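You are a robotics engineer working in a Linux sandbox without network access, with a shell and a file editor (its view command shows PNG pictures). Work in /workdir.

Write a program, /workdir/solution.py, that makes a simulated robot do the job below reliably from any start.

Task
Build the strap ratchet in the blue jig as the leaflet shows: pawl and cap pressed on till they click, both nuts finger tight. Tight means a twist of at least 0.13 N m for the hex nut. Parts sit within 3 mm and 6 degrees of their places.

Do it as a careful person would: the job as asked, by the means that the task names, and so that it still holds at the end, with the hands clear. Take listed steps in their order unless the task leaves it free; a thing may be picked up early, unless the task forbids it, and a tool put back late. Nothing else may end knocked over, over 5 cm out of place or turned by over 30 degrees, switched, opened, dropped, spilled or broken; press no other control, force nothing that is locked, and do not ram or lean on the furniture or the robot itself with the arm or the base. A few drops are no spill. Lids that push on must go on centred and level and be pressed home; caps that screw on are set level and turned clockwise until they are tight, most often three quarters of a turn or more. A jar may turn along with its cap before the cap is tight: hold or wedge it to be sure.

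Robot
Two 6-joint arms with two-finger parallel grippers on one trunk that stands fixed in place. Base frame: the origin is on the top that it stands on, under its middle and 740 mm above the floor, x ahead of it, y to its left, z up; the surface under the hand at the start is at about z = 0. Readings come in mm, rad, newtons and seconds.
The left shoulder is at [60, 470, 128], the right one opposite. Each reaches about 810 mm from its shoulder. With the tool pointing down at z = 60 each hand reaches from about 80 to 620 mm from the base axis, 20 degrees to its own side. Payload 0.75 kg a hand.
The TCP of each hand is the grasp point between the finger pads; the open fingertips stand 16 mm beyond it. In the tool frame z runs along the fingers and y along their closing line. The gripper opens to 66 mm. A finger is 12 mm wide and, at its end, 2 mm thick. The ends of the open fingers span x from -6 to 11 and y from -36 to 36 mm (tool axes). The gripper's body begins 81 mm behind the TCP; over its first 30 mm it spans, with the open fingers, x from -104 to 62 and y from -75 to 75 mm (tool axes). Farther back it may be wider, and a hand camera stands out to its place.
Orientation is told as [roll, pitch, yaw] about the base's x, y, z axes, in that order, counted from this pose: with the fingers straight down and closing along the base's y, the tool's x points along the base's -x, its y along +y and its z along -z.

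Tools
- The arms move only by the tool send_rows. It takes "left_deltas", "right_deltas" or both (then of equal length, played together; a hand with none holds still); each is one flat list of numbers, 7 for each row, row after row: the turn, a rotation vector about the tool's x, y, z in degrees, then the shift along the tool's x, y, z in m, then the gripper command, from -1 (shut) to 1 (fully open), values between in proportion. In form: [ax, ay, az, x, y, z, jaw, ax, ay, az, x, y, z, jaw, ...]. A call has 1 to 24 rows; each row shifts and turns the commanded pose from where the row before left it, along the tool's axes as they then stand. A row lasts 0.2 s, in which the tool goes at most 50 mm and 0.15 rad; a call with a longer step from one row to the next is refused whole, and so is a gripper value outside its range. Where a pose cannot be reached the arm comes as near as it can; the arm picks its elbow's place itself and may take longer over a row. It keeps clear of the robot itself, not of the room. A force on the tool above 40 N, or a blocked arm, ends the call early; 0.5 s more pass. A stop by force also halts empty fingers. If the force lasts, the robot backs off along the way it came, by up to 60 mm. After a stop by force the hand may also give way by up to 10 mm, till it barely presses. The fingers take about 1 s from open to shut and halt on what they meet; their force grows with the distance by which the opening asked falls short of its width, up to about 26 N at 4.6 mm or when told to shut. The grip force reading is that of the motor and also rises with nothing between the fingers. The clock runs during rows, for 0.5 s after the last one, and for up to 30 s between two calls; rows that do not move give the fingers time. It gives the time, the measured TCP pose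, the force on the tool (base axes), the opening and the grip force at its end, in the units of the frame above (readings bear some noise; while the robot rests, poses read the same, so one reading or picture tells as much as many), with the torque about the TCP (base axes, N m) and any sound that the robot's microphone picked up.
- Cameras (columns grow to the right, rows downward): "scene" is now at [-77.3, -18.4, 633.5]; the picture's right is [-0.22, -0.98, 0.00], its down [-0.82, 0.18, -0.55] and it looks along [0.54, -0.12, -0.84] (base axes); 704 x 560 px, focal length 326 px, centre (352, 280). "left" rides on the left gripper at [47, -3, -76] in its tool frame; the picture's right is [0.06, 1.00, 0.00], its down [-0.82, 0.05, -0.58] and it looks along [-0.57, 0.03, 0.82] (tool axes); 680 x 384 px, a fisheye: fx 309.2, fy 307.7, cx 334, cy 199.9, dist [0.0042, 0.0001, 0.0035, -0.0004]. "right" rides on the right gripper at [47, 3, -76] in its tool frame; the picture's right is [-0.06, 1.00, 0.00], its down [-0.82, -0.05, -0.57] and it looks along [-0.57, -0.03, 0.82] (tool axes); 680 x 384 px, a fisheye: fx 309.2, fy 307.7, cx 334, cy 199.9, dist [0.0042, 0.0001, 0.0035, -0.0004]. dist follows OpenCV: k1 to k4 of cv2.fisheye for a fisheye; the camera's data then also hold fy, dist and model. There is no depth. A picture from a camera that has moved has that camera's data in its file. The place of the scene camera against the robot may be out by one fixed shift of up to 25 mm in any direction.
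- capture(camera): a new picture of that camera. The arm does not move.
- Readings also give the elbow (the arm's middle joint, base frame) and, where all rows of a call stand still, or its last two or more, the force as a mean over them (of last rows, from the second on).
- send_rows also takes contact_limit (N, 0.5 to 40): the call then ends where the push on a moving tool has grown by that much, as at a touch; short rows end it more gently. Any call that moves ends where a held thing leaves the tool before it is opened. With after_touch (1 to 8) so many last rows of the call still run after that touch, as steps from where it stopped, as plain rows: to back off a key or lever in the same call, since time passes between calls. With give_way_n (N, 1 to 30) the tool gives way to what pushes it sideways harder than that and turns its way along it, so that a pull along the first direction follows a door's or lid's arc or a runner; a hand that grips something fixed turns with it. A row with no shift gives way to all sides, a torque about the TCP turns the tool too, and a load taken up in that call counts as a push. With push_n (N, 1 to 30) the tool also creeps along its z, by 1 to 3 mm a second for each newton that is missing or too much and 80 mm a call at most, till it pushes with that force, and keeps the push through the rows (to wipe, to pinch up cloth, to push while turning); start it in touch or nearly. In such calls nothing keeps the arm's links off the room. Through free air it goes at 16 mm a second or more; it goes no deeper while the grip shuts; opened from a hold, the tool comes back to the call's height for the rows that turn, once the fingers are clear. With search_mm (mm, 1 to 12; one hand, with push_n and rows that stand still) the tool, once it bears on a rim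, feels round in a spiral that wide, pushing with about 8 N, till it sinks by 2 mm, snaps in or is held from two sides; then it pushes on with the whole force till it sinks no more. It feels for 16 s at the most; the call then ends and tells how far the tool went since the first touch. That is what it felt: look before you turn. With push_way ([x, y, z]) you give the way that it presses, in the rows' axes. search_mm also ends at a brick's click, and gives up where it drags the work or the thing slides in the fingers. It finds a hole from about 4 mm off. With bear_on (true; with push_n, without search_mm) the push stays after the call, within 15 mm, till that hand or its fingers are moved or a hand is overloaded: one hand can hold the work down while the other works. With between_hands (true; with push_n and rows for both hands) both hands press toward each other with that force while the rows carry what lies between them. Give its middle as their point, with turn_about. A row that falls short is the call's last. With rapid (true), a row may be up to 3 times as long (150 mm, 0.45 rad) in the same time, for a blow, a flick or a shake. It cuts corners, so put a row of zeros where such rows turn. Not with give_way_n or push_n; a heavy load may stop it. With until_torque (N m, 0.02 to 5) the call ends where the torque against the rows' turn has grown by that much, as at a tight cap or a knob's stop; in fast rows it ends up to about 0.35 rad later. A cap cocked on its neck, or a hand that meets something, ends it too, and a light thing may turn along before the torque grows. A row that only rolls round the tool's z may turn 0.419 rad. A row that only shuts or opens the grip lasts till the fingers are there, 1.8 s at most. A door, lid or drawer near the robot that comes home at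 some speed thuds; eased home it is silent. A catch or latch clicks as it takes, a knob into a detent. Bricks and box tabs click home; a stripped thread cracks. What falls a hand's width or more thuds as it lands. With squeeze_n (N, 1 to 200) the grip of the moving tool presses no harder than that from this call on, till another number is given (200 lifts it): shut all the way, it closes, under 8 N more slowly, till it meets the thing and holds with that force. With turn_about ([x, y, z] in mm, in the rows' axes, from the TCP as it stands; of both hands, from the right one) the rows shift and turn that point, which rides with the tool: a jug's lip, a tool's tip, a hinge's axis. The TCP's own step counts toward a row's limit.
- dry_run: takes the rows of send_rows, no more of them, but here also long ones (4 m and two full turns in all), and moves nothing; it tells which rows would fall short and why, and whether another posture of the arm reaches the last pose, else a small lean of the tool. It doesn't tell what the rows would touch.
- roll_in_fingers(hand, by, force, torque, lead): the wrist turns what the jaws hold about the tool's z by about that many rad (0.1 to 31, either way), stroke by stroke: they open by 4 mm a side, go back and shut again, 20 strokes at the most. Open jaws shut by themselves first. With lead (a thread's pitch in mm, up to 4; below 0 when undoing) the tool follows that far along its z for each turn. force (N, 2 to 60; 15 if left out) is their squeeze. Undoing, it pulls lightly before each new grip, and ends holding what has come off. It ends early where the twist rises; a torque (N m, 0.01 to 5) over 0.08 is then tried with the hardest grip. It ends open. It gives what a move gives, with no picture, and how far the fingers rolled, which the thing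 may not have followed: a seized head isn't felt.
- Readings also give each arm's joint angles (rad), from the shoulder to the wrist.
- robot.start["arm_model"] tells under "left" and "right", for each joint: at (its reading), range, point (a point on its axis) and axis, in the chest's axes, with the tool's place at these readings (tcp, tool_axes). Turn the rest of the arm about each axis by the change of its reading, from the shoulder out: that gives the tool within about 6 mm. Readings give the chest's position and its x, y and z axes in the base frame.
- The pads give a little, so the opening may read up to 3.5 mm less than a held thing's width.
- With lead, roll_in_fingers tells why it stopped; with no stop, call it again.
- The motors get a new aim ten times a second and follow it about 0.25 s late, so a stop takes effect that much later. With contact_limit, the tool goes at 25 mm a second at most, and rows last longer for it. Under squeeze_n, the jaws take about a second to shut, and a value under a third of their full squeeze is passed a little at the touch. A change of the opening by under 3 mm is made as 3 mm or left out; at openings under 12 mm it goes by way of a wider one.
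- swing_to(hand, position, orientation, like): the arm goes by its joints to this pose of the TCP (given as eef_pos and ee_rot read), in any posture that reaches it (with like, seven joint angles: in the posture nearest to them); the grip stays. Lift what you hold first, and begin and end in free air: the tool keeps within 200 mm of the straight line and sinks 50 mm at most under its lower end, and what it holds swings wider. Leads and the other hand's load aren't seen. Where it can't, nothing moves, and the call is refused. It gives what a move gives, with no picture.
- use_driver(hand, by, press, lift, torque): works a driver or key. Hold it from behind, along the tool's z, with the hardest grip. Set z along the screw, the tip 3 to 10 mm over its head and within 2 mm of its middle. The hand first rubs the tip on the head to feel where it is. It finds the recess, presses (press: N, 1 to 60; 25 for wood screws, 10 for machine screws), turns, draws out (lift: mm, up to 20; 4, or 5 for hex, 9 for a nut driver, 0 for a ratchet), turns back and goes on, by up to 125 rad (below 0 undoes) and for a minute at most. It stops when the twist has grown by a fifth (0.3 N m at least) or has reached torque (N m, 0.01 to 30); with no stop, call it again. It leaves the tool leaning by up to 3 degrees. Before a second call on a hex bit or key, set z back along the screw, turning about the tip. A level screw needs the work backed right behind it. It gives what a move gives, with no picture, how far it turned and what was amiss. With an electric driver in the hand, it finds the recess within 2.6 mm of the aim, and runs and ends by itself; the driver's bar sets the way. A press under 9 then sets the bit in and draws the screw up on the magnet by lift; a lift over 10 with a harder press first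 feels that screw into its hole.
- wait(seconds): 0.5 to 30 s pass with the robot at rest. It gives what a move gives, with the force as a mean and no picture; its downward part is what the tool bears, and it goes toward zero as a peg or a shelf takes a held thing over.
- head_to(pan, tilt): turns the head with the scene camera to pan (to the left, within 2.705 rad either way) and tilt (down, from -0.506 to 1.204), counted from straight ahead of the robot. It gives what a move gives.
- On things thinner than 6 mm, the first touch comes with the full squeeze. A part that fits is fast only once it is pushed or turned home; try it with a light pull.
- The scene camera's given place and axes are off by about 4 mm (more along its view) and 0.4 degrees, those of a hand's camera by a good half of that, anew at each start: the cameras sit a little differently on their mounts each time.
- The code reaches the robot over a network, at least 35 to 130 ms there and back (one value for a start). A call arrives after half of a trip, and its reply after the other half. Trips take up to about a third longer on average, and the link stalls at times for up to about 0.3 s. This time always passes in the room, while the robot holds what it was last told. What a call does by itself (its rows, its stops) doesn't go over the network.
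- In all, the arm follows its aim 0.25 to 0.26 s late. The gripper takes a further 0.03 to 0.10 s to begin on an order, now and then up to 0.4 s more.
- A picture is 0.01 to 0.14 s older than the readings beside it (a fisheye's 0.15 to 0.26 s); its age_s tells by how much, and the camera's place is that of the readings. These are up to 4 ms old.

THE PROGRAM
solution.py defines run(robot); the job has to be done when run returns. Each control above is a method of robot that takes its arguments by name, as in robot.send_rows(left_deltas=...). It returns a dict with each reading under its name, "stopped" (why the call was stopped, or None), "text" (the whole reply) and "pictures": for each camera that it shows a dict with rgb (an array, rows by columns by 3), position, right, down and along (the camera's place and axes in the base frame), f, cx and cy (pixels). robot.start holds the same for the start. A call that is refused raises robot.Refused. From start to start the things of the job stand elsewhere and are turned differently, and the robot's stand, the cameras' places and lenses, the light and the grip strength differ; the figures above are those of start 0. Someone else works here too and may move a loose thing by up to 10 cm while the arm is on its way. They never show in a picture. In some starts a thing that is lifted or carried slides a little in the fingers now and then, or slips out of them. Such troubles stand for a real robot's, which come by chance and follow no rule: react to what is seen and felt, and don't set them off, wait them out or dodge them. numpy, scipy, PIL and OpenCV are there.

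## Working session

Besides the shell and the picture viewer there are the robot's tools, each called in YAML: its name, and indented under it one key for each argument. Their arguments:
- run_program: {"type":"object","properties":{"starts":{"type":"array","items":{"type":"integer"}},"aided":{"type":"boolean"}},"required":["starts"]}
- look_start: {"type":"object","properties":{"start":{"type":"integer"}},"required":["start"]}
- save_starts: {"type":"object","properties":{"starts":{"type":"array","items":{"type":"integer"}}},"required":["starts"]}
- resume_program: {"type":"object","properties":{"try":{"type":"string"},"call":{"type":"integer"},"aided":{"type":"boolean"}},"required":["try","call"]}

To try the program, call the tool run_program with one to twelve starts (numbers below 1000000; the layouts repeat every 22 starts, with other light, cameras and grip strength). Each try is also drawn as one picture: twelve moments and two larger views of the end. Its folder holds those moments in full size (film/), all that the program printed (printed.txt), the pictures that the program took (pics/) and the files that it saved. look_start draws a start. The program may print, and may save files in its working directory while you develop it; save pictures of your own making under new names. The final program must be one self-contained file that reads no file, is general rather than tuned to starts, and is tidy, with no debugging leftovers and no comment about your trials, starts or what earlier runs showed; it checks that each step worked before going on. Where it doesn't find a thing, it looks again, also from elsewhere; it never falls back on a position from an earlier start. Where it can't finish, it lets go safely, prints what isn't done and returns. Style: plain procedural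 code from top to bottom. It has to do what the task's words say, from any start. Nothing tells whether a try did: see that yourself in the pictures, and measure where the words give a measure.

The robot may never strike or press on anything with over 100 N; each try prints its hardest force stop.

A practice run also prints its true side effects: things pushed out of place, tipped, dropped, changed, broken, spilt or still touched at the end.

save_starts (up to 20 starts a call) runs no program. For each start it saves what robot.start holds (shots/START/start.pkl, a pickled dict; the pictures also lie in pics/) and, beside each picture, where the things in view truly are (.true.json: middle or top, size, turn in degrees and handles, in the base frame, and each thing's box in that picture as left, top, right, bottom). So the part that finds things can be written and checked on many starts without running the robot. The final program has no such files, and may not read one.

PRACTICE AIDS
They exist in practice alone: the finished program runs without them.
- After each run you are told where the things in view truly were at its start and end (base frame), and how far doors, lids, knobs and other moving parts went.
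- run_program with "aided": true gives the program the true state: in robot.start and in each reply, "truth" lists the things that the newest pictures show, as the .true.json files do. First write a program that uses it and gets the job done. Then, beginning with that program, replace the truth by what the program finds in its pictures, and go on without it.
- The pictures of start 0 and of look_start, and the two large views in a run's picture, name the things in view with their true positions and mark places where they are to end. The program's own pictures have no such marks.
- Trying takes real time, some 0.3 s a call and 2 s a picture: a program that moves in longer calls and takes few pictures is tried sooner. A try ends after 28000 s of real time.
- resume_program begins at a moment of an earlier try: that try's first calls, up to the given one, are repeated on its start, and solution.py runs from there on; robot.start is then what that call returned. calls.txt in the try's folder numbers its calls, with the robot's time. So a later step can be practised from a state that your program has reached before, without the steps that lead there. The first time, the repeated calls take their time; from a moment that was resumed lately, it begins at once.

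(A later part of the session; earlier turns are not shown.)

```bash
cd /workdir; cat src/a_geom.py src/b_parts.py
```

```text
import time
from itertools import product
from types import SimpleNamespace

import cv2
import numpy as np
from scipy.optimize import least_squares
from scipy.spatial import ConvexHull
from scipy.spatial.transform import Rotation

# Lengths are in mm and angles in rad. A pose is a 4 x 4 matrix.

X, Y, Z = np.eye(3)


# ---------------------------------------------------------------- poses

def pose(position=(0, 0, 0), turn=(0, 0, 0)):
    """The pose with this position and this rotation (vector or matrix)."""
    T = np.eye(4)
    turn = np.asarray(turn, float)
    T[:3, :3] = turn if turn.ndim == 2 else cv2.Rodrigues(turn)[0]
    T[:3, 3] = position
    return T


def inv(T):
    return pose(-T[:3, :3].T @ T[:3, 3], T[:3, :3].T)


def apply(T, points):
    return np.asarray(points, float) @ T[:3, :3].T + T[:3, 3]


def turn_of(T):
    return Rotation.from_matrix(T[:3, :3]).as_rotvec()


def six(T):
    """Shift and rotation vector of a pose."""
    return np.r_[T[:3, 3], turn_of(T)]


def yaw_of(T):
    return np.arctan2(T[1, 0] - T[0, 1], T[0, 0] + T[1, 1])


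def wrap(angle, period=2 * np.pi):
    return (angle + period / 2) % period - period / 2


def size(v):
    return np.linalg.norm(v, axis=-1)


def unit(v):
    return v / (size(v)[..., None] + 1e-12)


def moved(T, shift):
    return pose(shift) @ T


def flat(x, y, z, yaw):
    """A level pose."""
    return pose((x, y, z), yaw * Z)


def levelled(T):
    return flat(*T[:3, 3], yaw_of(T))


def tilt_of(T):
    return np.arccos(np.clip(T[2, 2], -1, 1))


def spread(shift, turn):
    """A covariance from the standard deviations of a shift and of a turn."""
    return np.diag(np.r_[shift * np.ones(3), turn * np.ones(3)] ** 2)


def restate(covariance, T):
    """A covariance in the axes of a frame that stands at T, told in the axes in which T is given."""
    R = T[:3, :3]
    carry = np.block([[R, np.cross(T[:3, 3], R.T).T], [np.zeros((3, 3)), R]])
    return carry @ covariance @ carry.T


# ---------------------------------------------------------------- shapes

def circle(r, x=0.0, y=0.0, n=32):
    a = np.arange(n) * 2 * np.pi / n
    return np.c_[x + r * np.cos(a), y + r * np.sin(a)]


def box(x0, x1, y0, y1):
    return np.array([[x0, y0], [x1, y0], [x1, y1], [x0, y1]], float)


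def link(r0, r1, length):
    """The outline round two circles on the x axis."""
    a = np.arccos((r0 - r1) / length)
    big, small = np.linspace(a, 2 * np.pi - a, 21), np.linspace(-a, a, 17)
    return np.r_[np.c_[r0 * np.cos(big), r0 * np.sin(big)],
                 np.c_[length + r1 * np.cos(small), r1 * np.sin(small)]]


def segment(r, gap, side):
    """What is left of a disc on one side of a slot along x."""
    a = np.arcsin(gap / 2 / r)
    a = np.linspace(a, np.pi - a, 13)
    return side * np.c_[r * np.cos(a), r * np.sin(a)]


def level(outline, z):
    return np.c_[outline, np.full(len(outline), float(z))]


def hull(points, shrink=0.2):
    """The bounding planes of the convex hull, drawn in a little."""
    planes = np.unique(ConvexHull(points).equations.round(4), axis=0)
    planes[:, -1] += shrink
    return planes


def line(a, b, faces=(0, 0, 0, 0, 0, 0)):
    """Samples of an edge: point, step along it and, where it shows only as an outline, its two faces' normals."""
    n = max(1, int(size(b - a) / 2 + 0.37))
    points = a + (np.arange(n)[:, None] + 0.5) / n * (b - a)
    return np.c_[points, np.tile(np.r_[(b - a) / n, faces], (n, 1))]


def loop(points):
    return np.vstack([line(a, b) for a, b in zip(points, np.roll(points, -1, 0))])


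def prism(outline, z0, z1, holes=(), top=None, ends=(0, 1), paint="steel"):
    """An upright solid. top: its upper outline, where that differs; ends: which of its rims show as edges."""
    rims = level(outline, z0), level(outline if top is None else top, z1)
    edges = [loop(rims[i]) for i in ends]
    normals = unit(np.cross(np.roll(rims[0], -1, 0) - rims[0], rims[1] - rims[0]))
    for a, b, m, n in zip(*rims, normals, np.roll(normals, 1, 0)):
        edges.append(line(a, b, np.r_[m, n] * (m @ n > 0.85)))
    edges += [loop(level(hole, (z0, z1)[i])) for hole in holes for i in ends]
    corners = np.vstack(rims)
    holes = [np.insert(hull(hole, -0.2), 2, 0, axis=1) for hole in holes]
    return dict(corners=corners, planes=hull(corners), holes=holes, edges=np.vstack(edges), paint=paint)


def block(corners):
    """A convex solid that only hides what lies behind it."""
    corners = np.array(corners, float)
    return dict(corners=corners, planes=hull(corners), holes=[], edges=np.zeros((0, 12)), paint="black")


def rod(r, z0, z1, x=0.0, y=0.0, chamfer=0.0, paint="steel"):
    """The solids of a round pin with a chamfered tip."""
    if not chamfer:
        return [prism(circle(r, x, y), z0, z1, paint=paint)]
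    return [prism(circle(r, x, y), z0, z1 - chamfer, paint=paint),
            prism(circle(r, x, y), z1 - chamfer, z1, top=circle(r - chamfer, x, y), ends=(1,), paint=paint)]


def shape(solids, marks=()):
    """A part: its solids, and its edges together with those of flat marks on it."""
    return dict(solids=solids, edges=np.vstack([s["edges"] for s in solids] + [loop(m) for m in marks]),
                corners=np.vstack([s["corners"] for s in solids]))


def joined(things):
    """One shape from several things, pairs of shape and pose."""
    solids, edges = [], []
    for part, T in things:
        solids += [dict(solid, corners=apply(T, solid["corners"]), planes=solid["planes"] @ inv(T),
                        holes=[hole @ inv(T) for hole in solid["holes"]]) for solid in part["solids"]]
        ways = part["edges"][:, 3:].reshape(-1, 3, 3) @ T[:3, :3].T
        edges.append(np.c_[apply(T, part["edges"][:, :3]), ways.reshape(-1, 9)])
    return dict(solids=solids, edges=np.vstack(edges), corners=np.vstack([solid["corners"] for solid in solids]))


def hidden(points, eye, things):
    """Which of the points the things, pairs of shape and pose, hide from the eye."""
    result = np.zeros(len(points), bool)
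    for part, T in things:
        start = apply(inv(T), eye)
        rays = apply(inv(T), points) - start
        ways = unit(rays)
        for solid in part["solids"]:
            middle = (solid["corners"].min(0) + solid["corners"].max(0)) / 2
            near = size(np.cross(ways, middle - start)) < size(solid["corners"] - middle).max()
            near = np.flatnonzero(near & ~result)
            if not len(near):
                continue
            planes = solid["planes"]
            rate = rays[near] @ planes[:, :3].T + 1e-12
            t = -(planes[:, :3] @ start + planes[:, 3]) / rate
            enter = np.where(rate < 0, t, 0).max(1).clip(0)
            leave = np.where(rate > 0, t, 1).min(1).clip(None, 1)
            hit = enter < leave
            for hole in solid["holes"]:
                a, b = (((start + k[:, None] * rays[near]) @ hole[:, :3].T + hole[:, 3]).max(1) < 0
                        for k in (enter, leave))
                hit &= ~(a & b)
            result[near[hit]] = True
    return result


# ---------------------------------------------------------------- pictures

def camera_pose(picture):
    axes = np.array([picture["right"], picture["down"], picture["along"]], float).T
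    return pose(picture["position"], Rotation.from_matrix(axes).as_matrix())


def pixels(picture, points):
    """Where points, given in the camera's axes, lie in the picture."""
    if picture.get("model") == "fisheye":
        r = np.hypot(points[..., 0], points[..., 1]) + 1e-9
        a, k = np.arctan2(r, points[..., 2]), picture["dist"]
        scale = a * (1 + a * a * (k[0] + a * a * (k[1] + a * a * (k[2] + a * a * k[3])))) / r
    else:
        scale = 1 / np.maximum(points[..., 2], 1e-3)
    focal = [picture["f"], picture.get("fy", picture["f"])]
    return points[..., :2] * scale[..., None] * focal + [picture["cx"], picture["cy"]]


def sample(image, uv):
    """The image's values at these places; nothing outside it."""
    places = uv.reshape(-1, 2).astype(np.float32)
    count = len(places)
    places = np.r_[places, np.zeros((-count % 1024 or 1024, 2), np.float32)].reshape(-1, 1024, 2)
    values = cv2.remap(image, places, None, cv2.INTER_LINEAR)
    return values.reshape(-1, *image.shape[2:])[:count].reshape(uv.shape[:-1] + image.shape[2:])


def in_picture(picture, uv, margin=4):
    height, width = picture["rgb"].shape[:2]
    inside = (uv > margin).all(-1) & (uv[..., 0] < width - 1 - margin) & (uv[..., 1] < height - 1 - margin)
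    if picture.get("model") == "fisheye":
        inside &= size(uv - [picture["cx"], picture["cy"]]) < 322
    return inside


def prepare(picture):
    """Adds the picture's brightness and colour as three planes, scaled by its overall brightness."""
    rgb = cv2.GaussianBlur(picture["rgb"].astype(np.float32), (0, 0), 0.5)
    red, green, blue = np.moveaxis(rgb / (np.median(rgb) + 10), -1, 0)
    tones = np.dstack([(red + green + blue) / 3, 1.2 * (red - green), 1.2 * (green - blue)])
    return dict(picture, tones=tones.astype(np.float32))


def visible_edges(picture, part, T, others):
    """Points and tangents, in the part's axes, of the edges that show when it stands at T before the camera."""
    edges = part["edges"]
    sight = apply(inv(T), np.zeros(3)) - edges[:, :3]
    edges = edges[(sight * edges[:, 6:9]).sum(1) * (sight * edges[:, 9:12]).sum(1) <= 0]
    points = apply(T, edges[:, :3])
    keep = in_picture(picture, pixels(picture, points)) & (points[:, 2] > 10)
    keep &= size(np.cross(unit(points), unit(edges[:, 3:6]) @ T[:3, :3].T)) > 0.25
    edges, points = edges[keep], points[keep]
    edges = edges[~hidden(points, np.zeros(3), [(part, T)] + list(others))]
    return edges[:, :3], edges[:, 3:6]


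def project_edges(picture, T, points, tangents):
    """The edge samples' places in the picture, their normals there and their weights by length."""
    uv = pixels(picture, apply(T, points))
    along = pixels(picture, apply(T, points + 0.1 * tangents)) - uv
    return uv, unit(along)[:, ::-1] * [1, -1], np.minimum(size(along) * 10 / 3.5, 1.2)


def edge_steps(picture, uv, normals, reach, keep=3):
    """Offsets along each normal, in pixels, and strengths of the strongest changes in the picture."""
    offsets = np.arange(-reach - 1, reach + 1.01, 0.5)
    across = uv[:, None] + offsets[:, None] * normals[:, None]
    along = (normals[:, ::-1] * [1, -1])[:, None]
    profile = sum(sample(picture["tones"], across + k * along) for k in (-1.5, -0.5, 0.5, 1.5)) / 4
    change = size(profile[:, 3:] - profile[:, :-3])
    before, here, after = change[:, :-2], change[:, 1:-1], change[:, 2:]
    light = (profile[:, 4:-1, 0] + profile[:, 1:-4, 0]) / 2 + 0.3
    peaks = np.where((here > before) & (here >= after), here / light, 0)
    places = offsets[1:-4] + 0.75 + 0.25 * (after - before) / np.maximum(2 * here - before - after, 1e-6)
    best = np.argsort(-peaks, 1)[:, :keep]
    return np.take_along_axis(places, best, 1), np.take_along_axis(peaks, best, 1)


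def edge_weight(strength):
    return np.clip((strength - 0.03) / 0.12, 0, 1) * np.clip(strength / 0.4, 0.3, 1) ** 0.5


def edge_rates(picture, T, points, normals):
    """How far each sample moves along its normal for a small shift and turn of the part in its own axes."""
    base = pixels(picture, apply(T, points))
    rates = np.stack([((pixels(picture, apply(T, points + 0.1 * axis)) - base) * normals).sum(1) / 0.1
                      for axis in (X, Y, Z)], 1)
    return np.c_[rates, np.cross(points, rates)]


def refine(picture, part, T, others, expected, doubt, reaches=(5, 3, 2)):
    """Fits the part's edges to the picture, from T. expected, doubt: the pose known beforehand and its
    covariance in the part's axes. Returns the pose, its covariance and the share of edges that were found."""
    firm = np.linalg.inv(doubt)
    total, found = firm, 0.0
    for reach in reaches:
        points, tangents = visible_edges(picture, part, T, others)
        if len(points) < 8:
            return T, doubt, 0.0
        uv, normals, lengths = project_edges(picture, T, points, tangents)
        places, strengths = edge_steps(picture, uv, normals, reach)
        rates, weights = edge_rates(picture, T, points, normals), edge_weight(strengths)
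        off, step = six(inv(expected) @ T), np.zeros(6)
        for width in np.geomspace(0.6 * reach, max(0.2 * reach, 0.5), 6):
            miss = places - (rates @ step)[:, None]
            odds = weights * np.exp(-0.5 * (miss / width) ** 2)
            odds *= odds / (odds.sum(1, keepdims=True) + 0.05) * lengths[:, None] / width ** 2 * 0.4
            total = firm + rates.T @ (odds.sum(1)[:, None] * rates)
            step += np.linalg.solve(total, rates.T @ (odds * miss).sum(1) - firm @ (off + step))
        T = T @ pose(step[:3], step[3:])
        found = ((np.abs(miss) < 1.0) & (strengths > 0.06)).any(1) @ lengths / lengths.sum()
    return T, np.linalg.inv(total), found


# ---------------------------------------------------------------- the parts
# A part's origin is under its bore. The jig's origin is on the table under its socket, with x toward the handle end.

def jig_shape():
    solids = [prism(box(-135, 149.5, -39.7, 39.7), 0, 9.5, paint="blue"),
              prism(circle(21), 9.5, 14.3, ends=(0,), paint="blue"),
              prism(circle(21), 14.3, 23.5, holes=[circle(15.35)], ends=(1,), paint="blue"),
              prism(box(-115.8, -84.9, -24.8, 24.8), 9.5, 32.2, paint="blue"),
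              prism(box(99.5, 129.9, -24.8, 24.8), 9.5, 24, paint="blue")]
    for side in (1, -1):
        solids += rod(2.8, 32.2, 39.4, -100, side * 19.2, 2) + rod(2.8, 24, 31.2, 115, side * 19.2, 2)
        solids += [prism(circle(4.8, x, side * 31), 9.5, 11.7, ends=(1,)) for x in (-125, 140)]
    return shape(solids, [level(circle(15.35), 14.3), level(box(-77.2, -26.9, -38.1, -25.8), 10.5),
                          level(box(34.8, 84.9, -38.1, -25.8), 10.5)])


def spool_shape():
    solids = [prism(circle(15.05), 0, 9.8)]
    for side in (1, -1):
        half = segment(11.1, 5, side)
        solids += [prism(half, 9.8, 94.7, ends=(0,)), prism(half, 94.7, 98, top=segment(9.55, 8.3, side), ends=(1,))]
    return shape(solids)


def wheel_shape():
    a = np.arange(14)[:, None] * np.pi / 7 + [0, 0.022, 0.23]
    teeth = np.c_[np.cos(a.ravel()), np.sin(a.ravel())] * np.tile([24.95, 21.1, 23.45], 14)[:, None]
    return shape([prism(teeth, 0, 4, holes=[segment(11.4, 3.3, side) for side in (1, -1)])])


def stud(x, top):
    """A stud with its threaded, chamfered end."""
    return [prism(circle(5.9, x), 4, top - 17.5), prism(circle(5.8, x), top - 17.5, top - 1.6, ends=()),
            prism(circle(5.8, x), top - 1.6, top, top=circle(4.95, x), ends=(1,))]


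JIG = jig_shape()
HANDLE_OUTLINE, FRAME_OUTLINE = link(20.1, 15.1, 115), link(21.05, 15.05, 100)
SHAPES = {
    "spool": spool_shape(),
    "lower handle arm": shape([prism(HANDLE_OUTLINE, 0, 4, holes=[circle(11.45)]),
                               prism(box(26.1, 61.3, -9, 9), 4, 7.4)] + stud(115, 93)),
    "wheel": wheel_shape(),
    "lower frame plate": shape([prism(FRAME_OUTLINE, 0, 4, holes=[circle(11.45)], paint="brass"),
                                prism(box(22, 25.8, -16.9, 16.9), 4, 57.8, paint="brass")] + stud(100, 76)),
    "grip": shape([prism(circle(13.9), 0, 70, holes=[circle(6.2)], paint="orange")]),
    "sleeve": shape([prism(circle(9.45), 0, 54, holes=[circle(6.3)], paint="brass")]),
    "upper frame plate": shape([prism(FRAME_OUTLINE, 0, 4, holes=[circle(11.45), circle(6.45, 100)], paint="brass")]
                               + rod(3, 4, 14, 55, -4, 1.3)),
    "upper handle arm": shape([prism(HANDLE_OUTLINE, 0, 4, holes=[circle(11.45), circle(6.45, 115)])]),
    "cap": shape([prism(circle(15.35), 0, 11.1, paint="black"),
                  prism(circle(15.35), 11.1, 13, top=circle(6), ends=(), paint="black")]),
    "pawl": shape([prism(circle(8.9), 0, 12.9, holes=[circle(3.1)], paint="red"),
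                   prism(np.array([[0.7, -7.3], [30, -13.9], [28.2, -7.5], [5.2, 5.7]]), 0, 3.8, paint="red")]),
    "nut": shape([prism(circle(11, n=6), 0, 12, holes=[circle(6)])]),
}


# ---------------------------------------------------------------- the gripper, in the tool's axes

def finger_shape(side):
    blade = [(9.6, -0.5, 16.5), (-1.8, -0.5, 16.5), (9.6, 2.5, 16.5), (-1.8, 2.5, 16.5),
             (21, 3, -45), (21, 29, -45), (-19.5, 3, -45), (-19.5, 29, -45)]
    root = [(x, y, z) for x, z in ((-19.5, -45), (21, -36), (28, -44), (28, -55), (15, -81), (-35, -81))
            for y in (4, 30)]
    return shape([block(np.array(corners) * [1, side, 1]) for corners in (blade, root)])


def fingertips_shape(opening):
    outline = np.array([(13.15, 9.75, -5), (9.08, 0, 15.8), (-1.27, 0, 15.8), (-8.5, 1.5, -10)]) + opening / 2 * Y
    edges = [line(a, b) for tip in (outline, outline * [1, -1, 1]) for a, b in zip(tip, tip[1:])]
    return dict(solids=[], edges=np.vstack(edges), corners=outline)


FINGERS = {side: finger_shape(side) for side in (1, -1)}
BODY = shape([block(list(product(x, y, z))) for x, y, z in (((-45, 62), (-75, 75), (-81, -120)),
                                                            ((-104, -45), (-35, 35), (-90, -140)),
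                                                            ((34, 60), (-16, 16), (-66, -81)),
                                                            ((-40, 40), (-40, 40), (-120, -240)))])


def fingers(T, opening):
    """The two fingers, as pairs of shape and pose, of a tool at T."""
    return [(FINGERS[side], T @ pose(side * opening / 2 * Y)) for side in (1, -1)]


def skin(part, step):
    """Points all over a shape, about `step` apart."""
    points = []
    for solid in part["solids"]:
        for a, b, c in solid["corners"][ConvexHull(solid["corners"]).simplices]:
            k = np.linspace(0, 1, int(2 * max(size(a - b), size(a - c)) / step) + 2)
            points += [a + u * (b - a) + v * (c - a) for u in k for v in k if u + v < 1.001]
    points = np.array(points)
    return points[np.unique((points / step * 1.4).round(), axis=0, return_index=True)[1]]


FINGER_SKIN, BODY_SKIN = skin(FINGERS[1], 6), skin(BODY, 16)
LEAFLET = shape([block([(x, y, z) for x in (-210, 210) for y, z in ((-97, 0), (37, 265), (97, 0))])])


def gripper_points(opening):
    finger = FINGER_SKIN + opening / 2 * Y
    return np.vstack([finger, finger * [1, -1, 1], BODY_SKIN])


def clearance(points, things, enough=30.0):
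    """How far the points stay from the things, pairs of shape and pose, up to `enough`."""
    for part, T in things:
        local = apply(inv(T), points)
        local = local[((local > part["corners"].min(0) - enough) & (local < part["corners"].max(0) + enough)).all(1)]
        for solid in part["solids"] if len(local) else ():
            near = ((local > solid["corners"].min(0) - enough) & (local < solid["corners"].max(0) + enough)).all(1)
            if near.any():
                enough = min(enough, (local[near] @ solid["planes"][:, :3].T + solid["planes"][:, 3]).max(1).min())
    return enough
```

```bash
cd /workdir; cat src/c_arm.py src/d_look.py
```

```text
# ---------------------------------------------------------------- the arms
# The joints' zero points are off by some degrees. `told` poses are as the robot reads and takes them; all other poses
# are corrected by the offsets that calibrate() finds.

UPPER_ARM, FOREARM, HAND = 305.94, 299.9, 199.7
DOWN = np.diag([-1.0, 1, -1])
OPEN = 66.0
PLAY = np.array([2.8, 20, 8, 3.5, 5.5, 3.5]) / 1000
RUN_UP = np.array([15, 70, 40, 20, -40, 20]) / 1000

robot = None
arms = {}
cell = SimpleNamespace(verbose=False)


class Trouble(Exception):
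    """A step did not go as it should."""


def forward(arm, q):
    """The tool's pose at these joint angles."""
    return (pose(arm.shoulder, q[0] * Z) @ pose(turn=q[1] * Y) @ pose(UPPER_ARM * Z, q[2] * Y)
            @ pose(FOREARM * Z, q[3] * Z) @ pose(turn=q[4] * Y) @ pose(HAND * Z, q[5] * Z))


def joints(arm, T):
    """The joint angles, elbow up, for a pose of the tool."""
    wrist = T[:3, 3] - HAND * T[:3, 2] - arm.shoulder
    far, waist, slope = size(wrist), np.arctan2(wrist[1], wrist[0]), np.arctan2(size(wrist[:2]), wrist[2])
    upper = slope - np.arccos(min((UPPER_ARM ** 2 + far ** 2 - FOREARM ** 2) / (2 * UPPER_ARM * far), 1))
    fore = slope + np.arccos(min((FOREARM ** 2 + far ** 2 - UPPER_ARM ** 2) / (2 * FOREARM * far), 1))
    R = (pose(turn=waist * Z) @ pose(turn=fore * Y))[:3, :3].T @ T[:3, :3]
    return np.array([waist, upper, fore - upper, np.arctan2(R[1, 2], R[0, 2]), np.arccos(np.clip(R[2, 2], -1, 1)),
                     np.arctan2(R[2, 1], -R[2, 0])])


def reachable(arm, T):
    q = joints(arm, T)
    return q[1] < 1.36 and 0.3 < q[2] < 2.8 and abs(q[3]) < 1.5 and 0.3 < q[4] < 2.1 and abs(q[5]) < 2.9


def told_pose(reply, hand):
    return pose(reply[hand + "_eef_pos"], Rotation.from_euler("xyz", reply[hand + "_ee_rot"]).as_matrix() @ DOWN)


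def tool(arm):
    """Where the tool is."""
    return forward(arm, joints(arm, arm.told) + arm.offsets)


def goal(arm):
    """Where the tool is asked to be."""
    return forward(arm, joints(arm, arm.aim) + arm.offsets)


def set_up(start):
    for hand in ("left", "right"):
        told = told_pose(start, hand)
        shoulder = start["chest position"] + np.array(start["arm_model"][hand]["point"][1], float)
        mount = inv(told) @ camera_pose(start["pictures"][hand])
        arms[hand] = SimpleNamespace(hand=hand, side=np.sign(shoulder[1]), shoulder=shoulder, told=told, aim=told,
                                     offsets=np.zeros(6), told_mount=mount, mount=mount, jaw=OPEN,
                                     opening=start[hand + "_width"], held=None, grasp=None)


def take_in(reply, arm=None):
    """Notes the readings of a reply. Returns whether the arm's move was cut short."""
    for each in arms.values():
        each.told, each.opening = told_pose(reply, each.hand), reply[each.hand + "_width"]
        each.force = np.array(reply[each.hand + "_force"], float)
    cell.reply = reply
    short = bool(reply["stopped"]) or any("out of reach" in key for key in reply)
    if short and arm:
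        arm.aim = arm.told
    return short


def rows_for(arm, start, aims):
    rows = []
    for a, b in zip([start] + aims, aims):
        step = six(inv(a) @ b)
        rows += [*np.degrees(step[3:]), *step[:3] / 1000, 2 * arm.jaw / OPEN - 1]
    return {arm.hand + "_deltas": [float(value) for value in rows]}


def send(arm, path, rest=2, **options):
    """Leads the tool through these poses, one to a row, and lets it come to rest. Returns whether it got there."""
    aims = [forward(arm, joints(arm, T) - arm.offsets) for T in path + path[-1:] * rest]
    while aims:
        reply = robot.send_rows(**rows_for(arm, arm.aim, aims[:24]), **options)
        arm.aim, aims = aims[:24][-1], aims[24:]
        if take_in(reply, arm):
            return False
    return True


def straight(a, b, step=30.0):
    """Poses along the straight line from a to b."""
    turn = turn_of(inv(a) @ b)
    n = int(max(size(b[:3, 3] - a[:3, 3]) / step, size(turn) / 0.12)) + 1
    return [moved(a @ pose(turn=turn * k / n), (b[:3, 3] - a[:3, 3]) * k / n) for k in range(1, n + 1)]


def thinned(path, step):
    """The poses, one to a row, that follow a path."""
    steps = [six(inv(p) @ q) for p, q in zip(path, path[1:])]
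    effort = np.cumsum([0] + [max(size(s[:3]) / step, size(s[3:]) / 0.12) + 1e-6 for s in steps])
    poses = []
    for k in np.interp(np.linspace(0, effort[-1], int(effort[-1]) + 2)[1:], effort, np.arange(len(path))):
        i = min(int(k), len(steps) - 1)
        poses.append(path[i] @ pose(steps[i][:3] * (k - i), steps[i][3:] * (k - i)))
    return poses


def move(arm, T, step=30.0, **options):
    return send(arm, straight(goal(arm), T, step), **options)


def shift(arm, by, step=30.0, **options):
    return move(arm, moved(goal(arm), by), step, **options)


def set_jaw(arm, opening, **options):
    arm.jaw = float(np.clip(opening, 0, OPEN))
    send(arm, [goal(arm)], **options)


def raised(arm, T, height):
    """The pose above T at this height, drawn in toward the shoulder as far as the arm needs."""
    T = moved(T, max(height - T[2, 3], 0) * Z)
    inward = unit((arm.shoulder - T[:3, 3]) * [1, 1, 0])
    while joints(arm, T)[2] < 0.25:
        T = moved(T, 2 * inward)
    return T


def route(arm, a, b, height):
    """The poses up from a, across at this height by an even turn of the joints, and down to b."""
    up, down = ([raised(arm, T, z) for z in np.linspace(T[2, 3], max(height, T[2, 3]), 12)] for T in (a, b))
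    ends, across = [np.r_[joints(arm, T), T[2, 3]] for T in (up[-1], down[-1])], []
    for *q, z in np.linspace(*ends, 40):
        T = forward(arm, q)
        across.append(raised(arm, moved(T, (z - T[2, 3]) * Z), 0))
    return thinned([a] + up, 25) + thinned(across, 36) + thinned(down[::-1] + [b], 16)


def travel(arm, T, height=180.0, rest=2):
    """Goes up, across with the hand and what it holds above this height, and down to T."""
    if arm.held:
        height = max(height, 135 + max(U[2, 3] - apply(U @ arm.grasp, arm.held.shape["corners"])[:, 2].min()
                                       for U in (goal(arm), T)))
    if not send(arm, route(arm, goal(arm), T, height), rest):
        raise Trouble(f"the {arm.hand} arm was stopped on its way")


def park(arm):
    turn = Rotation.from_euler("z", arm.side * 0.45).as_matrix() @ DOWN
    travel(arm, pose(arm.shoulder * [1, 1, 0] + (230, arm.side * 110, 260), turn))


def arrive(arm, T, far=True):
    """Comes down to T so that every joint has taken up its play in a known direction."""
    q = joints(arm, T)
    before = forward(arm, q - RUN_UP)
    if far:
        travel(arm, before, rest=0)
    else:
        move(arm, before, 15, rest=0)
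    if not send(arm, [forward(arm, q - k * RUN_UP) for k in (0.7, 0.45, 0.25, 0.1, 0)]):
        raise Trouble(f"the {arm.hand} arm was stopped on its way down")
    arm.middle = joints(arm, goal(arm)) - joints(arm, tool(arm)) - np.sign(RUN_UP) * PLAY


def steer(arm, T, point, **options):
    """One small move toward T against the play of the joints. `point`, in the tool's axes, matters most."""
    def miss(q):
        U = forward(arm, q)
        return np.r_[apply(T, point) - apply(U, point), turn_of(T @ inv(U))] / [0.15, 0.15, 0.7, 0.006, 0.006, 0.003]

    q = joints(arm, tool(arm))
    rates = np.array([miss(q) - miss(q + 1e-4 * e) for e in np.eye(6)]).T * 1e4
    pull, need = joints(arm, goal(arm)) - q, np.linalg.solve(rates, miss(q))
    still = np.zeros(6, bool)
    still[0] = abs(need[0]) < 0.002 or (abs(need[0]) < 0.004 and need[0] * (pull - arm.middle)[0] < 0)
    still[1] = -0.012 < need[1] < 0.001
    need = np.linalg.lstsq(np.vstack([rates * ~still, 20 * np.eye(6)]), np.r_[miss(q), np.zeros(6)], rcond=None)[0]
    way = np.sign(need) * (np.abs(need) > 0.0008)
    pull += way * np.maximum(PLAY - way * (pull - arm.middle), 0)
    done = move(arm, forward(arm, q + pull + need), 5, **options)
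    went = joints(arm, tool(arm)) - q
    sure = (went * way > np.maximum(0.5 * np.abs(need), 0.3 * PLAY))
    arm.middle[sure] = (pull + need - went - way * PLAY)[sure]
    if cell.verbose: print("      need", (need * 1e3).round(1), "went", (went * 1e3).round(1), "pull", ((pull + need - went) * 1e3).round(1))
    return done


# ---------------------------------------------------------------- measuring

def look(arm):
    """A new picture of the hand's camera, with the camera's pose and the fingers that hide a part of it."""
    time.sleep(0.3)
    picture = prepare(robot.capture(camera=arm.hand)["pictures"][arm.hand])
    arm.told = camera_pose(picture) @ inv(arm.told_mount)
    return dict(picture, eye=tool(arm) @ arm.mount, cover=fingers(inv(arm.mount), arm.opening))


def before_camera(picture, things):
    return picture["cover"] + [(part, inv(picture["eye"]) @ T) for part, T in things]


def measure(picture, part, T, doubt, others=(), reaches=(5, 3, 2), start=None):
    """Fits a part that is expected at T. Returns its pose, the covariance and the share of its edges found."""
    view = inv(picture["eye"])
    fit, covariance, found = refine(picture, part, view @ (T if start is None else start),
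                                    before_camera(picture, others), view @ T, doubt, reaches)
    return picture["eye"] @ fit, covariance, found


def gradients(picture):
    """The products of the picture's slopes, from which the contrast across any direction follows."""
    if "slopes" not in picture:
        soft = cv2.GaussianBlur(picture["tones"], (0, 0), 1.2)
        gx, gy = (cv2.Sobel(soft, cv2.CV_32F, *order) / 8 for order in ((1, 0), (0, 1)))
        picture["slopes"] = np.dstack([(gx * gx).sum(2), 2 * (gx * gy).sum(2), (gy * gy).sum(2)])
    return picture["slopes"]


def search(picture, part, guesses, reach, others=()):
    """Slides each guess over the picture by up to `reach` pixels. Returns scores and poses, the best first."""
    steps = np.arange(-reach, reach + 1, 2.0)
    slides = np.array(list(product(steps, steps)))
    cover, results = before_camera(picture, others), []
    for guess in guesses:
        T = inv(picture["eye"]) @ guess
        points, tangents = visible_edges(picture, part, T, cover)
        if len(points) < 8:
            continue
        some = np.linspace(0, len(points) - 1, min(len(points), 130)).astype(int)
        uv, n, lengths = project_edges(picture, T, points[some], tangents[some])
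        slopes = sample(gradients(picture), uv + slides[:, None])
        contrast = np.sqrt(np.einsum("ijk,jk->ij", slopes, np.c_[n[:, 0] ** 2, n.prod(1), n[:, 1] ** 2]).clip(0))
        scores = contrast / (contrast + 0.03) @ lengths / lengths.sum()
        middle = apply(T, points.mean(0))
        ways = np.cross(unit(middle), [X, Y])
        rates = pixels(picture, middle + np.cross(ways, middle) * 1e-3) - pixels(picture, middle)
        turn = np.linalg.solve(rates.T * 1e3, slides[scores.argmax()]) @ ways
        results.append((scores.max(), picture["eye"] @ pose(turn=turn) @ T))
    return sorted(results, key=lambda result: -result[0])


def nearer(picture, T, middle, factor):
    """The pose with its point `middle` at another distance from the camera."""
    return moved(T, (apply(T, middle) - picture["eye"][:3, 3]) * (factor - 1))


# ---------------------------------------------------------------- calibration

def viewpoint(arm, point, yaw, distance, lean=0.0, aside=0.0, slant=0.3):
    """The tool pose from which the camera sees the point at this distance, `slant` rad off the tool's axis."""
    R = Rotation.from_euler("xyz", (aside, -lean, yaw)).as_matrix() @ DOWN
    return pose(point - R @ (arm.mount[:3, 3] + distance * np.array([-np.sin(slant), 0, np.cos(slant)])), R)


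def bearing(arm, point):
    return np.arctan2(*(point - arm.shoulder)[1::-1])


def find_mount(arm, pictures):
    """Finds the camera's place on the gripper from the open fingertips."""
    tips, told, results = fingertips_shape(arm.opening), inv(arm.told_mount), []
    for picture in pictures:
        picture = dict(picture, eye=np.eye(4), cover=[])
        guess = search(picture, tips, [moved(told, k * Z) for k in (-6, -3, 0, 3, 6)], 22)[0][1]
        guess = pose(guess[:3, 3], told[:3, :3])
        fit, _, found = measure(picture, tips, told, spread(3.5, 0.003), reaches=(6, 4, 2), start=guess)
        results.append((found, six(inv(told) @ fit)))
    fit = np.median([fit for found, fit in results if found >= np.median([r[0] for r in results])], 0)
    arm.tip_mount = arm.mount = inv(told @ pose(fit[:3], fit[3:]))


def fit_arms():
    """Fits the joints' offsets, the cameras' mounts and the jig's pose to all the sightings of the jig."""
    doubts = np.r_[25, 25, 3, 0.1, np.tile([0.015] * 3 + [0.04] * 3 + [0.5] * 3 + [0.003] * 3, 2)]

    def unpack(u):
        v = u * doubts
        cell.jig = flat(*(cell.jig_guess[:3, 3] + v[:3]), yaw_of(cell.jig_guess) + v[3])
        for arm, w in zip(arms.values(), v[4:].reshape(2, 12)):
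            arm.offsets, arm.mount = w[:6], getattr(arm, "tip_mount", arm.told_mount) @ pose(w[6:9], w[9:])

    def misses(u):
        unpack(u)
        return np.concatenate([u] + [
            weight @ six(inv(forward(arms[hand], q + arms[hand].offsets) @ arms[hand].mount @ seen) @ cell.jig)
            for hand, q, seen, weight in cell.sightings])

    unpack(least_squares(misses, np.zeros(len(doubts)), loss="soft_l1", f_scale=2, max_nfev=12).x)


def sight_jig(arm, picture, sure):
    """Adds the jig's pose in this picture to the sightings."""
    turns, factors = ((0,), (1,)) if sure else (np.arange(-3, 4) * 0.03, (0.93, 0.965, 1, 1.035, 1.07))
    guesses = [nearer(picture, cell.jig @ pose(turn=a * Z), 15 * Z, k) for a in turns for k in factors]
    fits = [measure(picture, JIG, T, spread(20, 0.15), reaches=(7, 5, 3, 2))
            for _, T in search(picture, JIG, guesses, 30 if sure else 64)[:3]]
    T, covariance, found = max(fits, key=lambda fit: fit[2], default=(None, None, 0))
    if found > 0.6:
        weight = np.linalg.cholesky(np.linalg.inv(covariance + spread(0.5, 0.003))).T
        cell.sightings.append((arm.hand, joints(arm, arm.told), inv(picture["eye"]) @ T, weight))
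        fit_arms()
    return found > 0.6


def calibrate(arm):
    """Looks at the jig from several sides to learn the arm's offsets."""
    pictures, seen = [], 0
    for yaw, lean, aside, distance in ((0, 0, 0, 290), (0.9, 0.2, 0, 240), (0.3, -0.15, 0.3, 220), (-0.9, 0.2, 0, 240),
                                       (-0.3, 0.5, -0.3, 220), (0, 0.1, 0, 200)):
        middle = apply(cell.jig, (7, 0, 15))
        heading = bearing(arm, middle) / 2
        for more in np.arange(0, 0.8, 0.1):
            T = viewpoint(arm, middle, heading + yaw, distance, lean, aside)
            T = pose(middle, more * np.cross(unit((middle - arm.shoulder) * [1, 1, 0]), Z)) @ moved(T, -middle)
            T = raised(arm, T, 150)
            if reachable(arm, T):
                break
        else:
            continue
        travel(arm, T, 170)
        pictures.append(look(arm))
        seen += sight_jig(arm, pictures[-1], seen > 1)
    find_mount(arm, pictures)
    fit_arms()
    if seen < 3:
        raise Trouble(f"the {arm.hand} camera does not find the jig")
```

```bash
cd /workdir; cat src/f_plan.py src/z_dev.py trials/lib.py; cat mk.sh last.sh
```

```text
# ---------------------------------------------------------------- choosing a grasp

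ANY_TURN = np.arange(24) * np.pi / 12
HALF_TURNS = (0, np.pi)

# Per part: the point between the pads, the height of the fingertips, the width there and the tool's turns on the part.
GRASPS = {
    "spool": ((0, 0, 36), 24, 22, [a for a in ANY_TURN if abs(np.sin(a)) < 0.8]),
    "lower handle arm": ((115, 0, 28), 16, 12, [a for a in ANY_TURN if np.cos(a) < 0.3]),
    "wheel": ((0, 0, 2), -3.5, 49, [a + np.pi / 14 for a in np.arange(14) * np.pi / 7]),
    "lower frame plate": ((24, 0, 46), 34, 34, HALF_TURNS),
    "grip": ((0, 0, 30), 18, 28, ANY_TURN),
    "sleeve": ((0, 0, 28), 16, 19, ANY_TURN),
    "upper frame plate": ((46, 0, 2), -4, 37, HALF_TURNS),
    "upper handle arm": ((52, 0, 2), -4, 36, HALF_TURNS),
    "cap": ((0, 0, 7), 2.5, 31, ANY_TURN),
    "pawl": ((0, 0, 7), 2.5, 18, [a + b - 0.35 for a in HALF_TURNS for b in (0, 0.3, -0.3, 0.6, -0.6)]),
    "nut": ((0, 0, 7), 2.5, 19, np.arange(6) * np.pi / 3),
}
PAD_X, TIP_Z = 3.8, 15.8


def grasp_pose(point, tips, turn, lean):
    """The tool's pose that has the point between the pads and the lowest corner of the fingertips at this height."""
    G = pose(point, turn * Z) @ pose(turn=-lean * Y) @ pose(turn=DOWN)
    depth = TIP_Z - (point[2] - tips - 5.2 * abs(np.sin(lean))) / np.cos(lean)
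    return G @ pose((-PAD_X, 0, -depth))


def strain(arm, T):
    """How ill a pose suits the arm."""
    q = joints(arm, T)
    if not reachable(arm, T):
        return np.inf
    return 3 * max(1.2 - q[2], 0) ** 2 + 0.5 * q[3] ** 2 + 0.03 * q[5] ** 2 + max(abs(q[5]) - 2.4, 0)


def obstacles(without=None):
    return cell.furniture + [(cell.assembly, cell.jig)] + [(p.shape, p.pose) for p in cell.loose if p is not without]


def room(T, opening, things, rise=60):
    """How far the gripper stays from the things on its way straight down to T."""
    points = apply(T, gripper_points(opening))
    return clearance(np.vstack([points + z * Z for z in np.linspace(0, rise, 4)]), things, 12)


def plan(part, places, rise, leans, hands):
    """The best way to take the part to one of the places from `rise` above: arm, grasp and place, or None."""
    point, tips, width, turns = GRASPS[part.name]
    tips, options = max(tips, 0.5 - part.pose[2, 3]), []
    for arm, turn, lean in product(hands, turns, leans):
        G = grasp_pose(point, tips, turn, lean)
        cost = strain(arm, part.pose @ G) + strain(arm, moved(part.pose @ G, 35 * Z)) + 2.5 * abs(lean)
        if cost < np.inf:
            options += [(cost + strain(arm, P @ G) + strain(arm, moved(P @ G, rise * Z)), arm, G, P) for P in places]
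    things, best, rooms = obstacles(part), (np.inf, None), {}
    for cost, arm, G, P in sorted(options, key=lambda option: option[0]):
        if cost >= best[0]:
            break
        if id(G) not in rooms:
            rooms[id(G)] = room(part.pose @ G, min(width + 14, OPEN), things)
        gap = rooms[id(G)]
        if gap > 1:
            gap = min(gap, 3 + room(P @ G, min(width + 8, OPEN), things, rise))
        if gap > 1 and cost + 6 / gap - 0.5 < best[0]:
            best = (cost + 6 / gap - 0.5, (arm, G, P))
    return best[1]


# ================================================================ DEV ONLY
import pickle as _pk, os as _os, time as _time
np.set_printoptions(precision=2, suppress=True, linewidth=200)
DEG = np.array([1, 1, 1, 57.3, 57.3, 57.3])
LOG = []


class Logged:
    def __init__(s, r):
        s.r = r; s.start = r.start; s.Refused = r.Refused; s.n = 0; s.truth = r.start.get("truth"); s.clock = r.start["clock"]
        LOG.append(("start", {}, r.start))

    def __getattr__(s, name):
        def call(**k):
            reply = getattr(s.r, name)(**k)
            s.n += 1
            LOG.append((name, k, reply))
            if reply.get("truth"): s.truth = reply["truth"]
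            s.clock = reply.get("clock", s.clock)
            if name != "dry_run" and (reply.get("stopped") or any("reach" in key for key in reply)):
                print("   !!", s.n, name, reply.get("stopped"), [(key, reply[key]) for key in reply if "reach" in key])
            for key in reply:
                if "sound" in key or "hear" in key: print("   SOUND", s.n, key, reply[key])
            return reply
        return call


def say(*a):
    print("[%d %.0fs]" % (robot.n, robot.clock), *a)


def checkpoint(name):
    _pk.dump(dict(arms=arms, cell=cell, n=robot.n), open("ck_%s.pkl" % name, "wb"))
    say("checkpoint", name)


def restore(path):
    d = _pk.load(open(path, "rb")); arms.update(d["arms"]); cell.__dict__.update(d["cell"].__dict__); robot.n = d["n"]


def keep(tag, picture, **k):
    LOG.append(("keep", tag, dict({a: b for a, b in picture.items() if a not in ("tones", "slopes", "cover", "paints")}, n=robot.n,
                                  arms=_pk.loads(_pk.dumps(arms)), **k)))


def run(real):
    global robot
    import sys
    robot = Logged(real); out = sys.stdout; sys.stdout = open("log.txt", "w", buffering=1); t0 = _time.time()
    try:
        trial()
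    except Exception:
        import traceback; print(traceback.format_exc())
    say("end", "wall %.0f cpu %.0f" % (_time.time() - t0, _time.process_time()))
    sys.stdout = out; print(open("log.txt").read()[-150:])
    _pk.dump(LOG, open("log.pkl", "wb"))


FULL = {"spool": "slotted spool", "wheel": "toothed wheel", "grip": "handle grip", "sleeve": "spacer sleeve", "cap": "spool cap", "pawl": "locking pawl", "nut": "hex nut"}
NAMES = [("spool", 0), ("sleeve", 0), ("grip", 0), ("pawl", 0), ("cap", 0), ("nut", 0), ("nut", 1), ("wheel", 0), ("wheel", 1), ("lower handle arm", 0), ("lower frame plate", 0), ("upper frame plate", 0), ("upper handle arm", 0)]


def truth_pose(name, k=0):
    t = [t for t in cell.truth if t["name"] == FULL.get(name, name)][k]
    yaw = np.radians(t["yaw"]) + np.pi * ("frame" in name) + np.pi / 6 * (name == "nut")
    c = SHAPES[name]["corners"]; mid = (c.min(0) + c.max(0)) / 2
    return flat(*t["centre"], yaw) @ pose(-mid)


def err(arm, T, p=np.zeros(3)):
    return np.r_[apply(tool(arm), p) - apply(T, p), turn_of(tool(arm) @ inv(T)) * 57.3]


def truth_things(start):
    import json
    cell.truth = json.load(open(f"/workdir/shots/{start}/pics/000_scene.true.json"))["things"]
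    t = [t for t in cell.truth if t["name"] == "leaflet"][0]
    cell.loose = [SimpleNamespace(name=n, shape=SHAPES[n], pose=truth_pose(n, k)) for n, k in NAMES]
    cell.furniture = [(LEAFLET, flat(*t["centre"][:2], 0, np.radians(t["yaw"])))]
    cell.built = []; cell.assembly = JIG


def held_pose(arm):
    return tool(arm) @ arm.grasp


def see_part(picture, part, reach=30):
    others = [(p.shape, p.pose) for p in cell.loose if p is not part]
    fits = [measure(picture, part.shape, part.pose, spread([8, 8, 1.5], [0.005, 0.005, 0.3]), others, (7, 5, 3, 2), levelled(T))
            for _, T in search(picture, part.shape, [part.pose @ pose(turn=a * Z) for a in (0, -0.06, 0.06)], reach, others)[:2]]
    T, _, found = max(fits, key=lambda fit: fit[2])
    say("seen", part.name, "found %.2f" % found, six(inv(part.pose) @ T) * DEG); keep("seen " + part.name, picture, T=T, name=part.name)
    part.pose = levelled(T)


def see_held(arm, picture, scale=1.0):
    doubt = restate(spread([1.5, 0.7, 1.5], [0.015, 0.04, 0.04]) * scale ** 2, inv(arm.grasp) @ pose((PAD_X, 0, 8)))
    T = held_pose(arm)
    F, cov, found = measure(picture, arm.held.shape, T, doubt, [(cell.assembly, cell.jig)], (8, 5, 3, 2))
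    say("  held found %.2f" % found, six(inv(T) @ F) * DEG, "sd", np.sqrt(np.diag(cov)) * DEG, "w", arm.opening); keep("hand " + arm.held.name, picture, T=F, name=arm.held.name)
    arm.grasp = inv(tool(arm)) @ F


def see_place(arm, picture, place, key):
    """place in the jig's axes; key: point in the jig's axes that matters"""
    F, cov, found = measure(picture, cell.assembly, cell.jig, restate(spread(1.2, 0.004), pose(key)), [(arm.held.shape, held_pose(arm))], (6, 4, 2))
    J = levelled(F); J = moved(J, apply(F, key) - apply(J, key))
    say("  jig found %.2f" % found, six(inv(cell.jig) @ J) * DEG, "sd", np.sqrt(np.diag(restate(cov, pose(-key)))) * DEG); keep("jig", picture, T=F, shape=cell.assembly)
    return J @ place


def take(arm, part, G):
    width = GRASPS[part.name][2]
    arm.jaw = OPEN
    travel(arm, raised(arm, moved(part.pose @ G, max(50, part.shape["corners"][:, 2].max() - G[2, 3] + 30) * Z), 0))
    see_part(look(arm), part)
    T = part.pose @ G; p = np.array([PAD_X, 0, 10])
    arm.jaw = min(width + 14, OPEN)
    arrive(arm, moved(T, 8 * Z), False); say("   ", err(arm, T, p))
    for _ in range(5):
        e = err(arm, T, p)
        if size(e[:2]) < 1 and e[2] < 1.3: break
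        steer(arm, moved(T, max(min(e[2] - 5, 3), 0) * Z), p); say("   ", err(arm, T, p))
    say("at grasp", err(arm, T, p))
    before = tool(arm)
    set_jaw(arm, 0)
    arm.grasp = inv(tool(arm)) @ part.pose; arm.held = part; cell.loose.remove(part)
    arm.grasp = moved(arm.grasp, -apply(arm.grasp, GRASPS[part.name][0])[1] * Y)
    say("closed", arm.opening, cell.reply[arm.hand + "_gripper_force"], err(arm, T, p))
    move(arm, raised(arm, moved(goal(arm), 50 * Z), 0), 10)
    see_held(arm, look(arm))


def status(arm, target, tag):
    say(tag, six(inv(target) @ held_pose(arm)) * DEG, "pull", (goal(arm)[:3, 3] - tool(arm)[:3, 3]).round(1))


def height(arm, target):
    return held_pose(arm)[2, 3] - target[2, 3]


def aim_at(arm, target, up, key=np.zeros(3)):
    steer(arm, moved(target, up * Z) @ inv(arm.grasp), apply(arm.grasp, key)); status(arm, target, "   aim %.0f" % up)


def hover(arm, place, entry, off=(0, 0, 0)):
    """entry: how far above its place the part meets its seat"""
    key = apply(place, entry * Z)
    target = cell.jig @ place
    travel(arm, raised(arm, moved(target, (entry + 22) * Z) @ inv(arm.grasp), 0))
    for ups in ((14, 9), (5, 2)):
        pic = look(arm); see_held(arm, pic, 0.6); target = moved(see_place(arm, pic, place, key), off)
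        for up in ups: aim_at(arm, target, entry + up)
    for _ in range(2):
        if size((held_pose(arm) - target)[:2, 3]) > 0.5: aim_at(arm, target, height(arm, target) - 0.4)
    return target


def sink(arm, target, to, step=3.0):
    """goes down till the height `to` or a stall"""
    short = 0
    while height(arm, target) > to and short < 6:
        h = height(arm, target); d = min(step, h - to + 1.5)
        shift(arm, -d * Z, 6); status(arm, target, "   down")
        short = max(0, short + d - (h - height(arm, target)) - 0.3)
    return short < 6


def let_go(arm, extra=10):
    part = arm.held; part.pose = levelled(held_pose(arm))
    set_jaw(arm, arm.opening + extra); arm.held = None
    say("   released", six(inv(part.pose @ inv(arm.grasp)) @ tool(arm)) * DEG)
    return part


def see_built(arm, part, place):
    """measures the part on the assembly"""
    top = max(part.shape["corners"][:, 2].max() + place[2, 3] + 25, 150)
    move(arm, raised(arm, goal(arm), top), 12); set_jaw(arm, OPEN)
    pic = look(arm)
    J, _, f0 = measure(pic, cell.assembly, cell.jig, spread(1.2, 0.004), [(part.shape, cell.jig @ place)], (6, 4, 2))
    F, cov, found = measure(pic, part.shape, J @ place, spread([0.7, 0.7, 2], [0.004, 0.004, 0.04]), [(cell.assembly, J)], (6, 4, 2))
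    say("built", part.name, "found %.2f %.2f" % (f0, found), six(inv(J @ place) @ F) * DEG, "sd", np.sqrt(np.diag(cov)) * DEG); keep("built " + part.name, pic, T=F, name=part.name)
    U = levelled(inv(J) @ F); U[2, 3] = place[2, 3]
    cell.built.append((part.shape, U)); cell.assembly = joined([(JIG, np.eye(4))] + cell.built)


LEANS = (0, .17, -.17, .35, -.35, .52, -.52)


def use(arm):
    for other in arms.values():
        if other is not arm and tool(other)[1, 3] * other.side < 560: park(other)


def relay(part, spot):
    arm, G, P = plan(part, [flat(*spot, 0, yaw_of(part.pose) + a) for a in (0, 0.3, -0.3)], 25, LEANS, arms.values())
    say("relay", part.name, arm.hand, "tilt %.0f" % (180 - 57.3 * tilt_of(G)))
    use(arm); take(arm, part, G)
    travel(arm, moved(P, 15 * Z) @ inv(arm.grasp)); aim_at(arm, P, 5); sink(arm, P, -3)
    let_go(arm); part.pose[2, 3] = 0; cell.loose.append(part)
    move(arm, raised(arm, goal(arm), 150), 12)


def fetch(name, k, place, turns, entry, leans=LEANS, spot=None):
    part = [p for p in cell.loose if p.name == name][k]
    places = [cell.jig @ place @ pose(turn=a * Z) for a in turns]
    if spot: relay(part, spot)
    arm, G, P = plan(part, places, entry + 22, leans, arms.values())
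    say("=====", name, arm.hand, "tilt %.0f" % (180 - 57.3 * tilt_of(G)), joints(arm, P @ G))
    use(arm); take(arm, part, G)
    return arm, inv(cell.jig) @ P


def fit(name, k, place, turns, entry, **kw):
    arm, place = fetch(name, k, place, turns, entry, **kw)
    target = hover(arm, place, entry); checkpoint("hover_" + name.replace(" ", "_"))
    if not sink(arm, target, entry - 6):
        keep("stall", look(arm)); cell.target = target; cell.place = place; checkpoint("stall"); raise Trouble("stalled")
    if height(arm, target) > 12:
        shift(arm, (10 - height(arm, target)) * Z, 8); status(arm, target, "   slid")
    sink(arm, target, -4)
    if height(arm, target) > 2.5:
        keep("stall", look(arm)); cell.target = target; cell.place = place; checkpoint("stall"); raise Trouble("stalled low")
    see_built(arm, let_go(arm), place); checkpoint("built_" + name.replace(" ", "_") + str(len(cell.built)))


STEPS = [
    lambda: fit("spool", 0, flat(0, 0, 14, 0), HALF_TURNS, 9.5),
    lambda: fit("lower handle arm", 0, flat(0, 0, 24, 0), (0,), 88, spot=(170, 60)),
    lambda: fit("wheel", 0, flat(0, 0, 28, 0), HALF_TURNS, 84),
    lambda: fit("lower frame plate", 0, flat(0, 0, 32, np.pi), (0,), 80),
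    lambda: fit("grip", 0, moved(flat(0, 0, 4, 0), apply(cell.built[1][1], 115 * X)), ANY_TURN, 89),
    lambda: fit("sleeve", 0, moved(flat(0, 0, 4, 0), apply(cell.built[3][1], 100 * X)), ANY_TURN, 72),
    lambda: fit("upper frame plate", 0, moved(cell.built[3][1], 58 * Z), (0,), 22),
    lambda: fit("wheel", 0, flat(*cell.built[0][1][:2, 3], 94, yaw_of(cell.built[0][1])), HALF_TURNS, 18),
    lambda: fit("upper handle arm", 0, moved(cell.built[1][1], 74 * Z), (0,), 19),
]
#!/bin/bash
# usage: mk.sh trialfile  -> dev build
cd /workdir/src; cat [a-y]_*.py > /workdir/dev/core.py; cat [a-y]_*.py z_dev.py "$1" > /workdir/solution.py; python3 -c "import ast;ast.parse(open('/workdir/solution.py').read())"
#!/bin/bash
cat $(ls -d /workdir/runs/* | tail -1)/log.txt | sed -E 's/ +/ /g; s/\[ /[/g'
```

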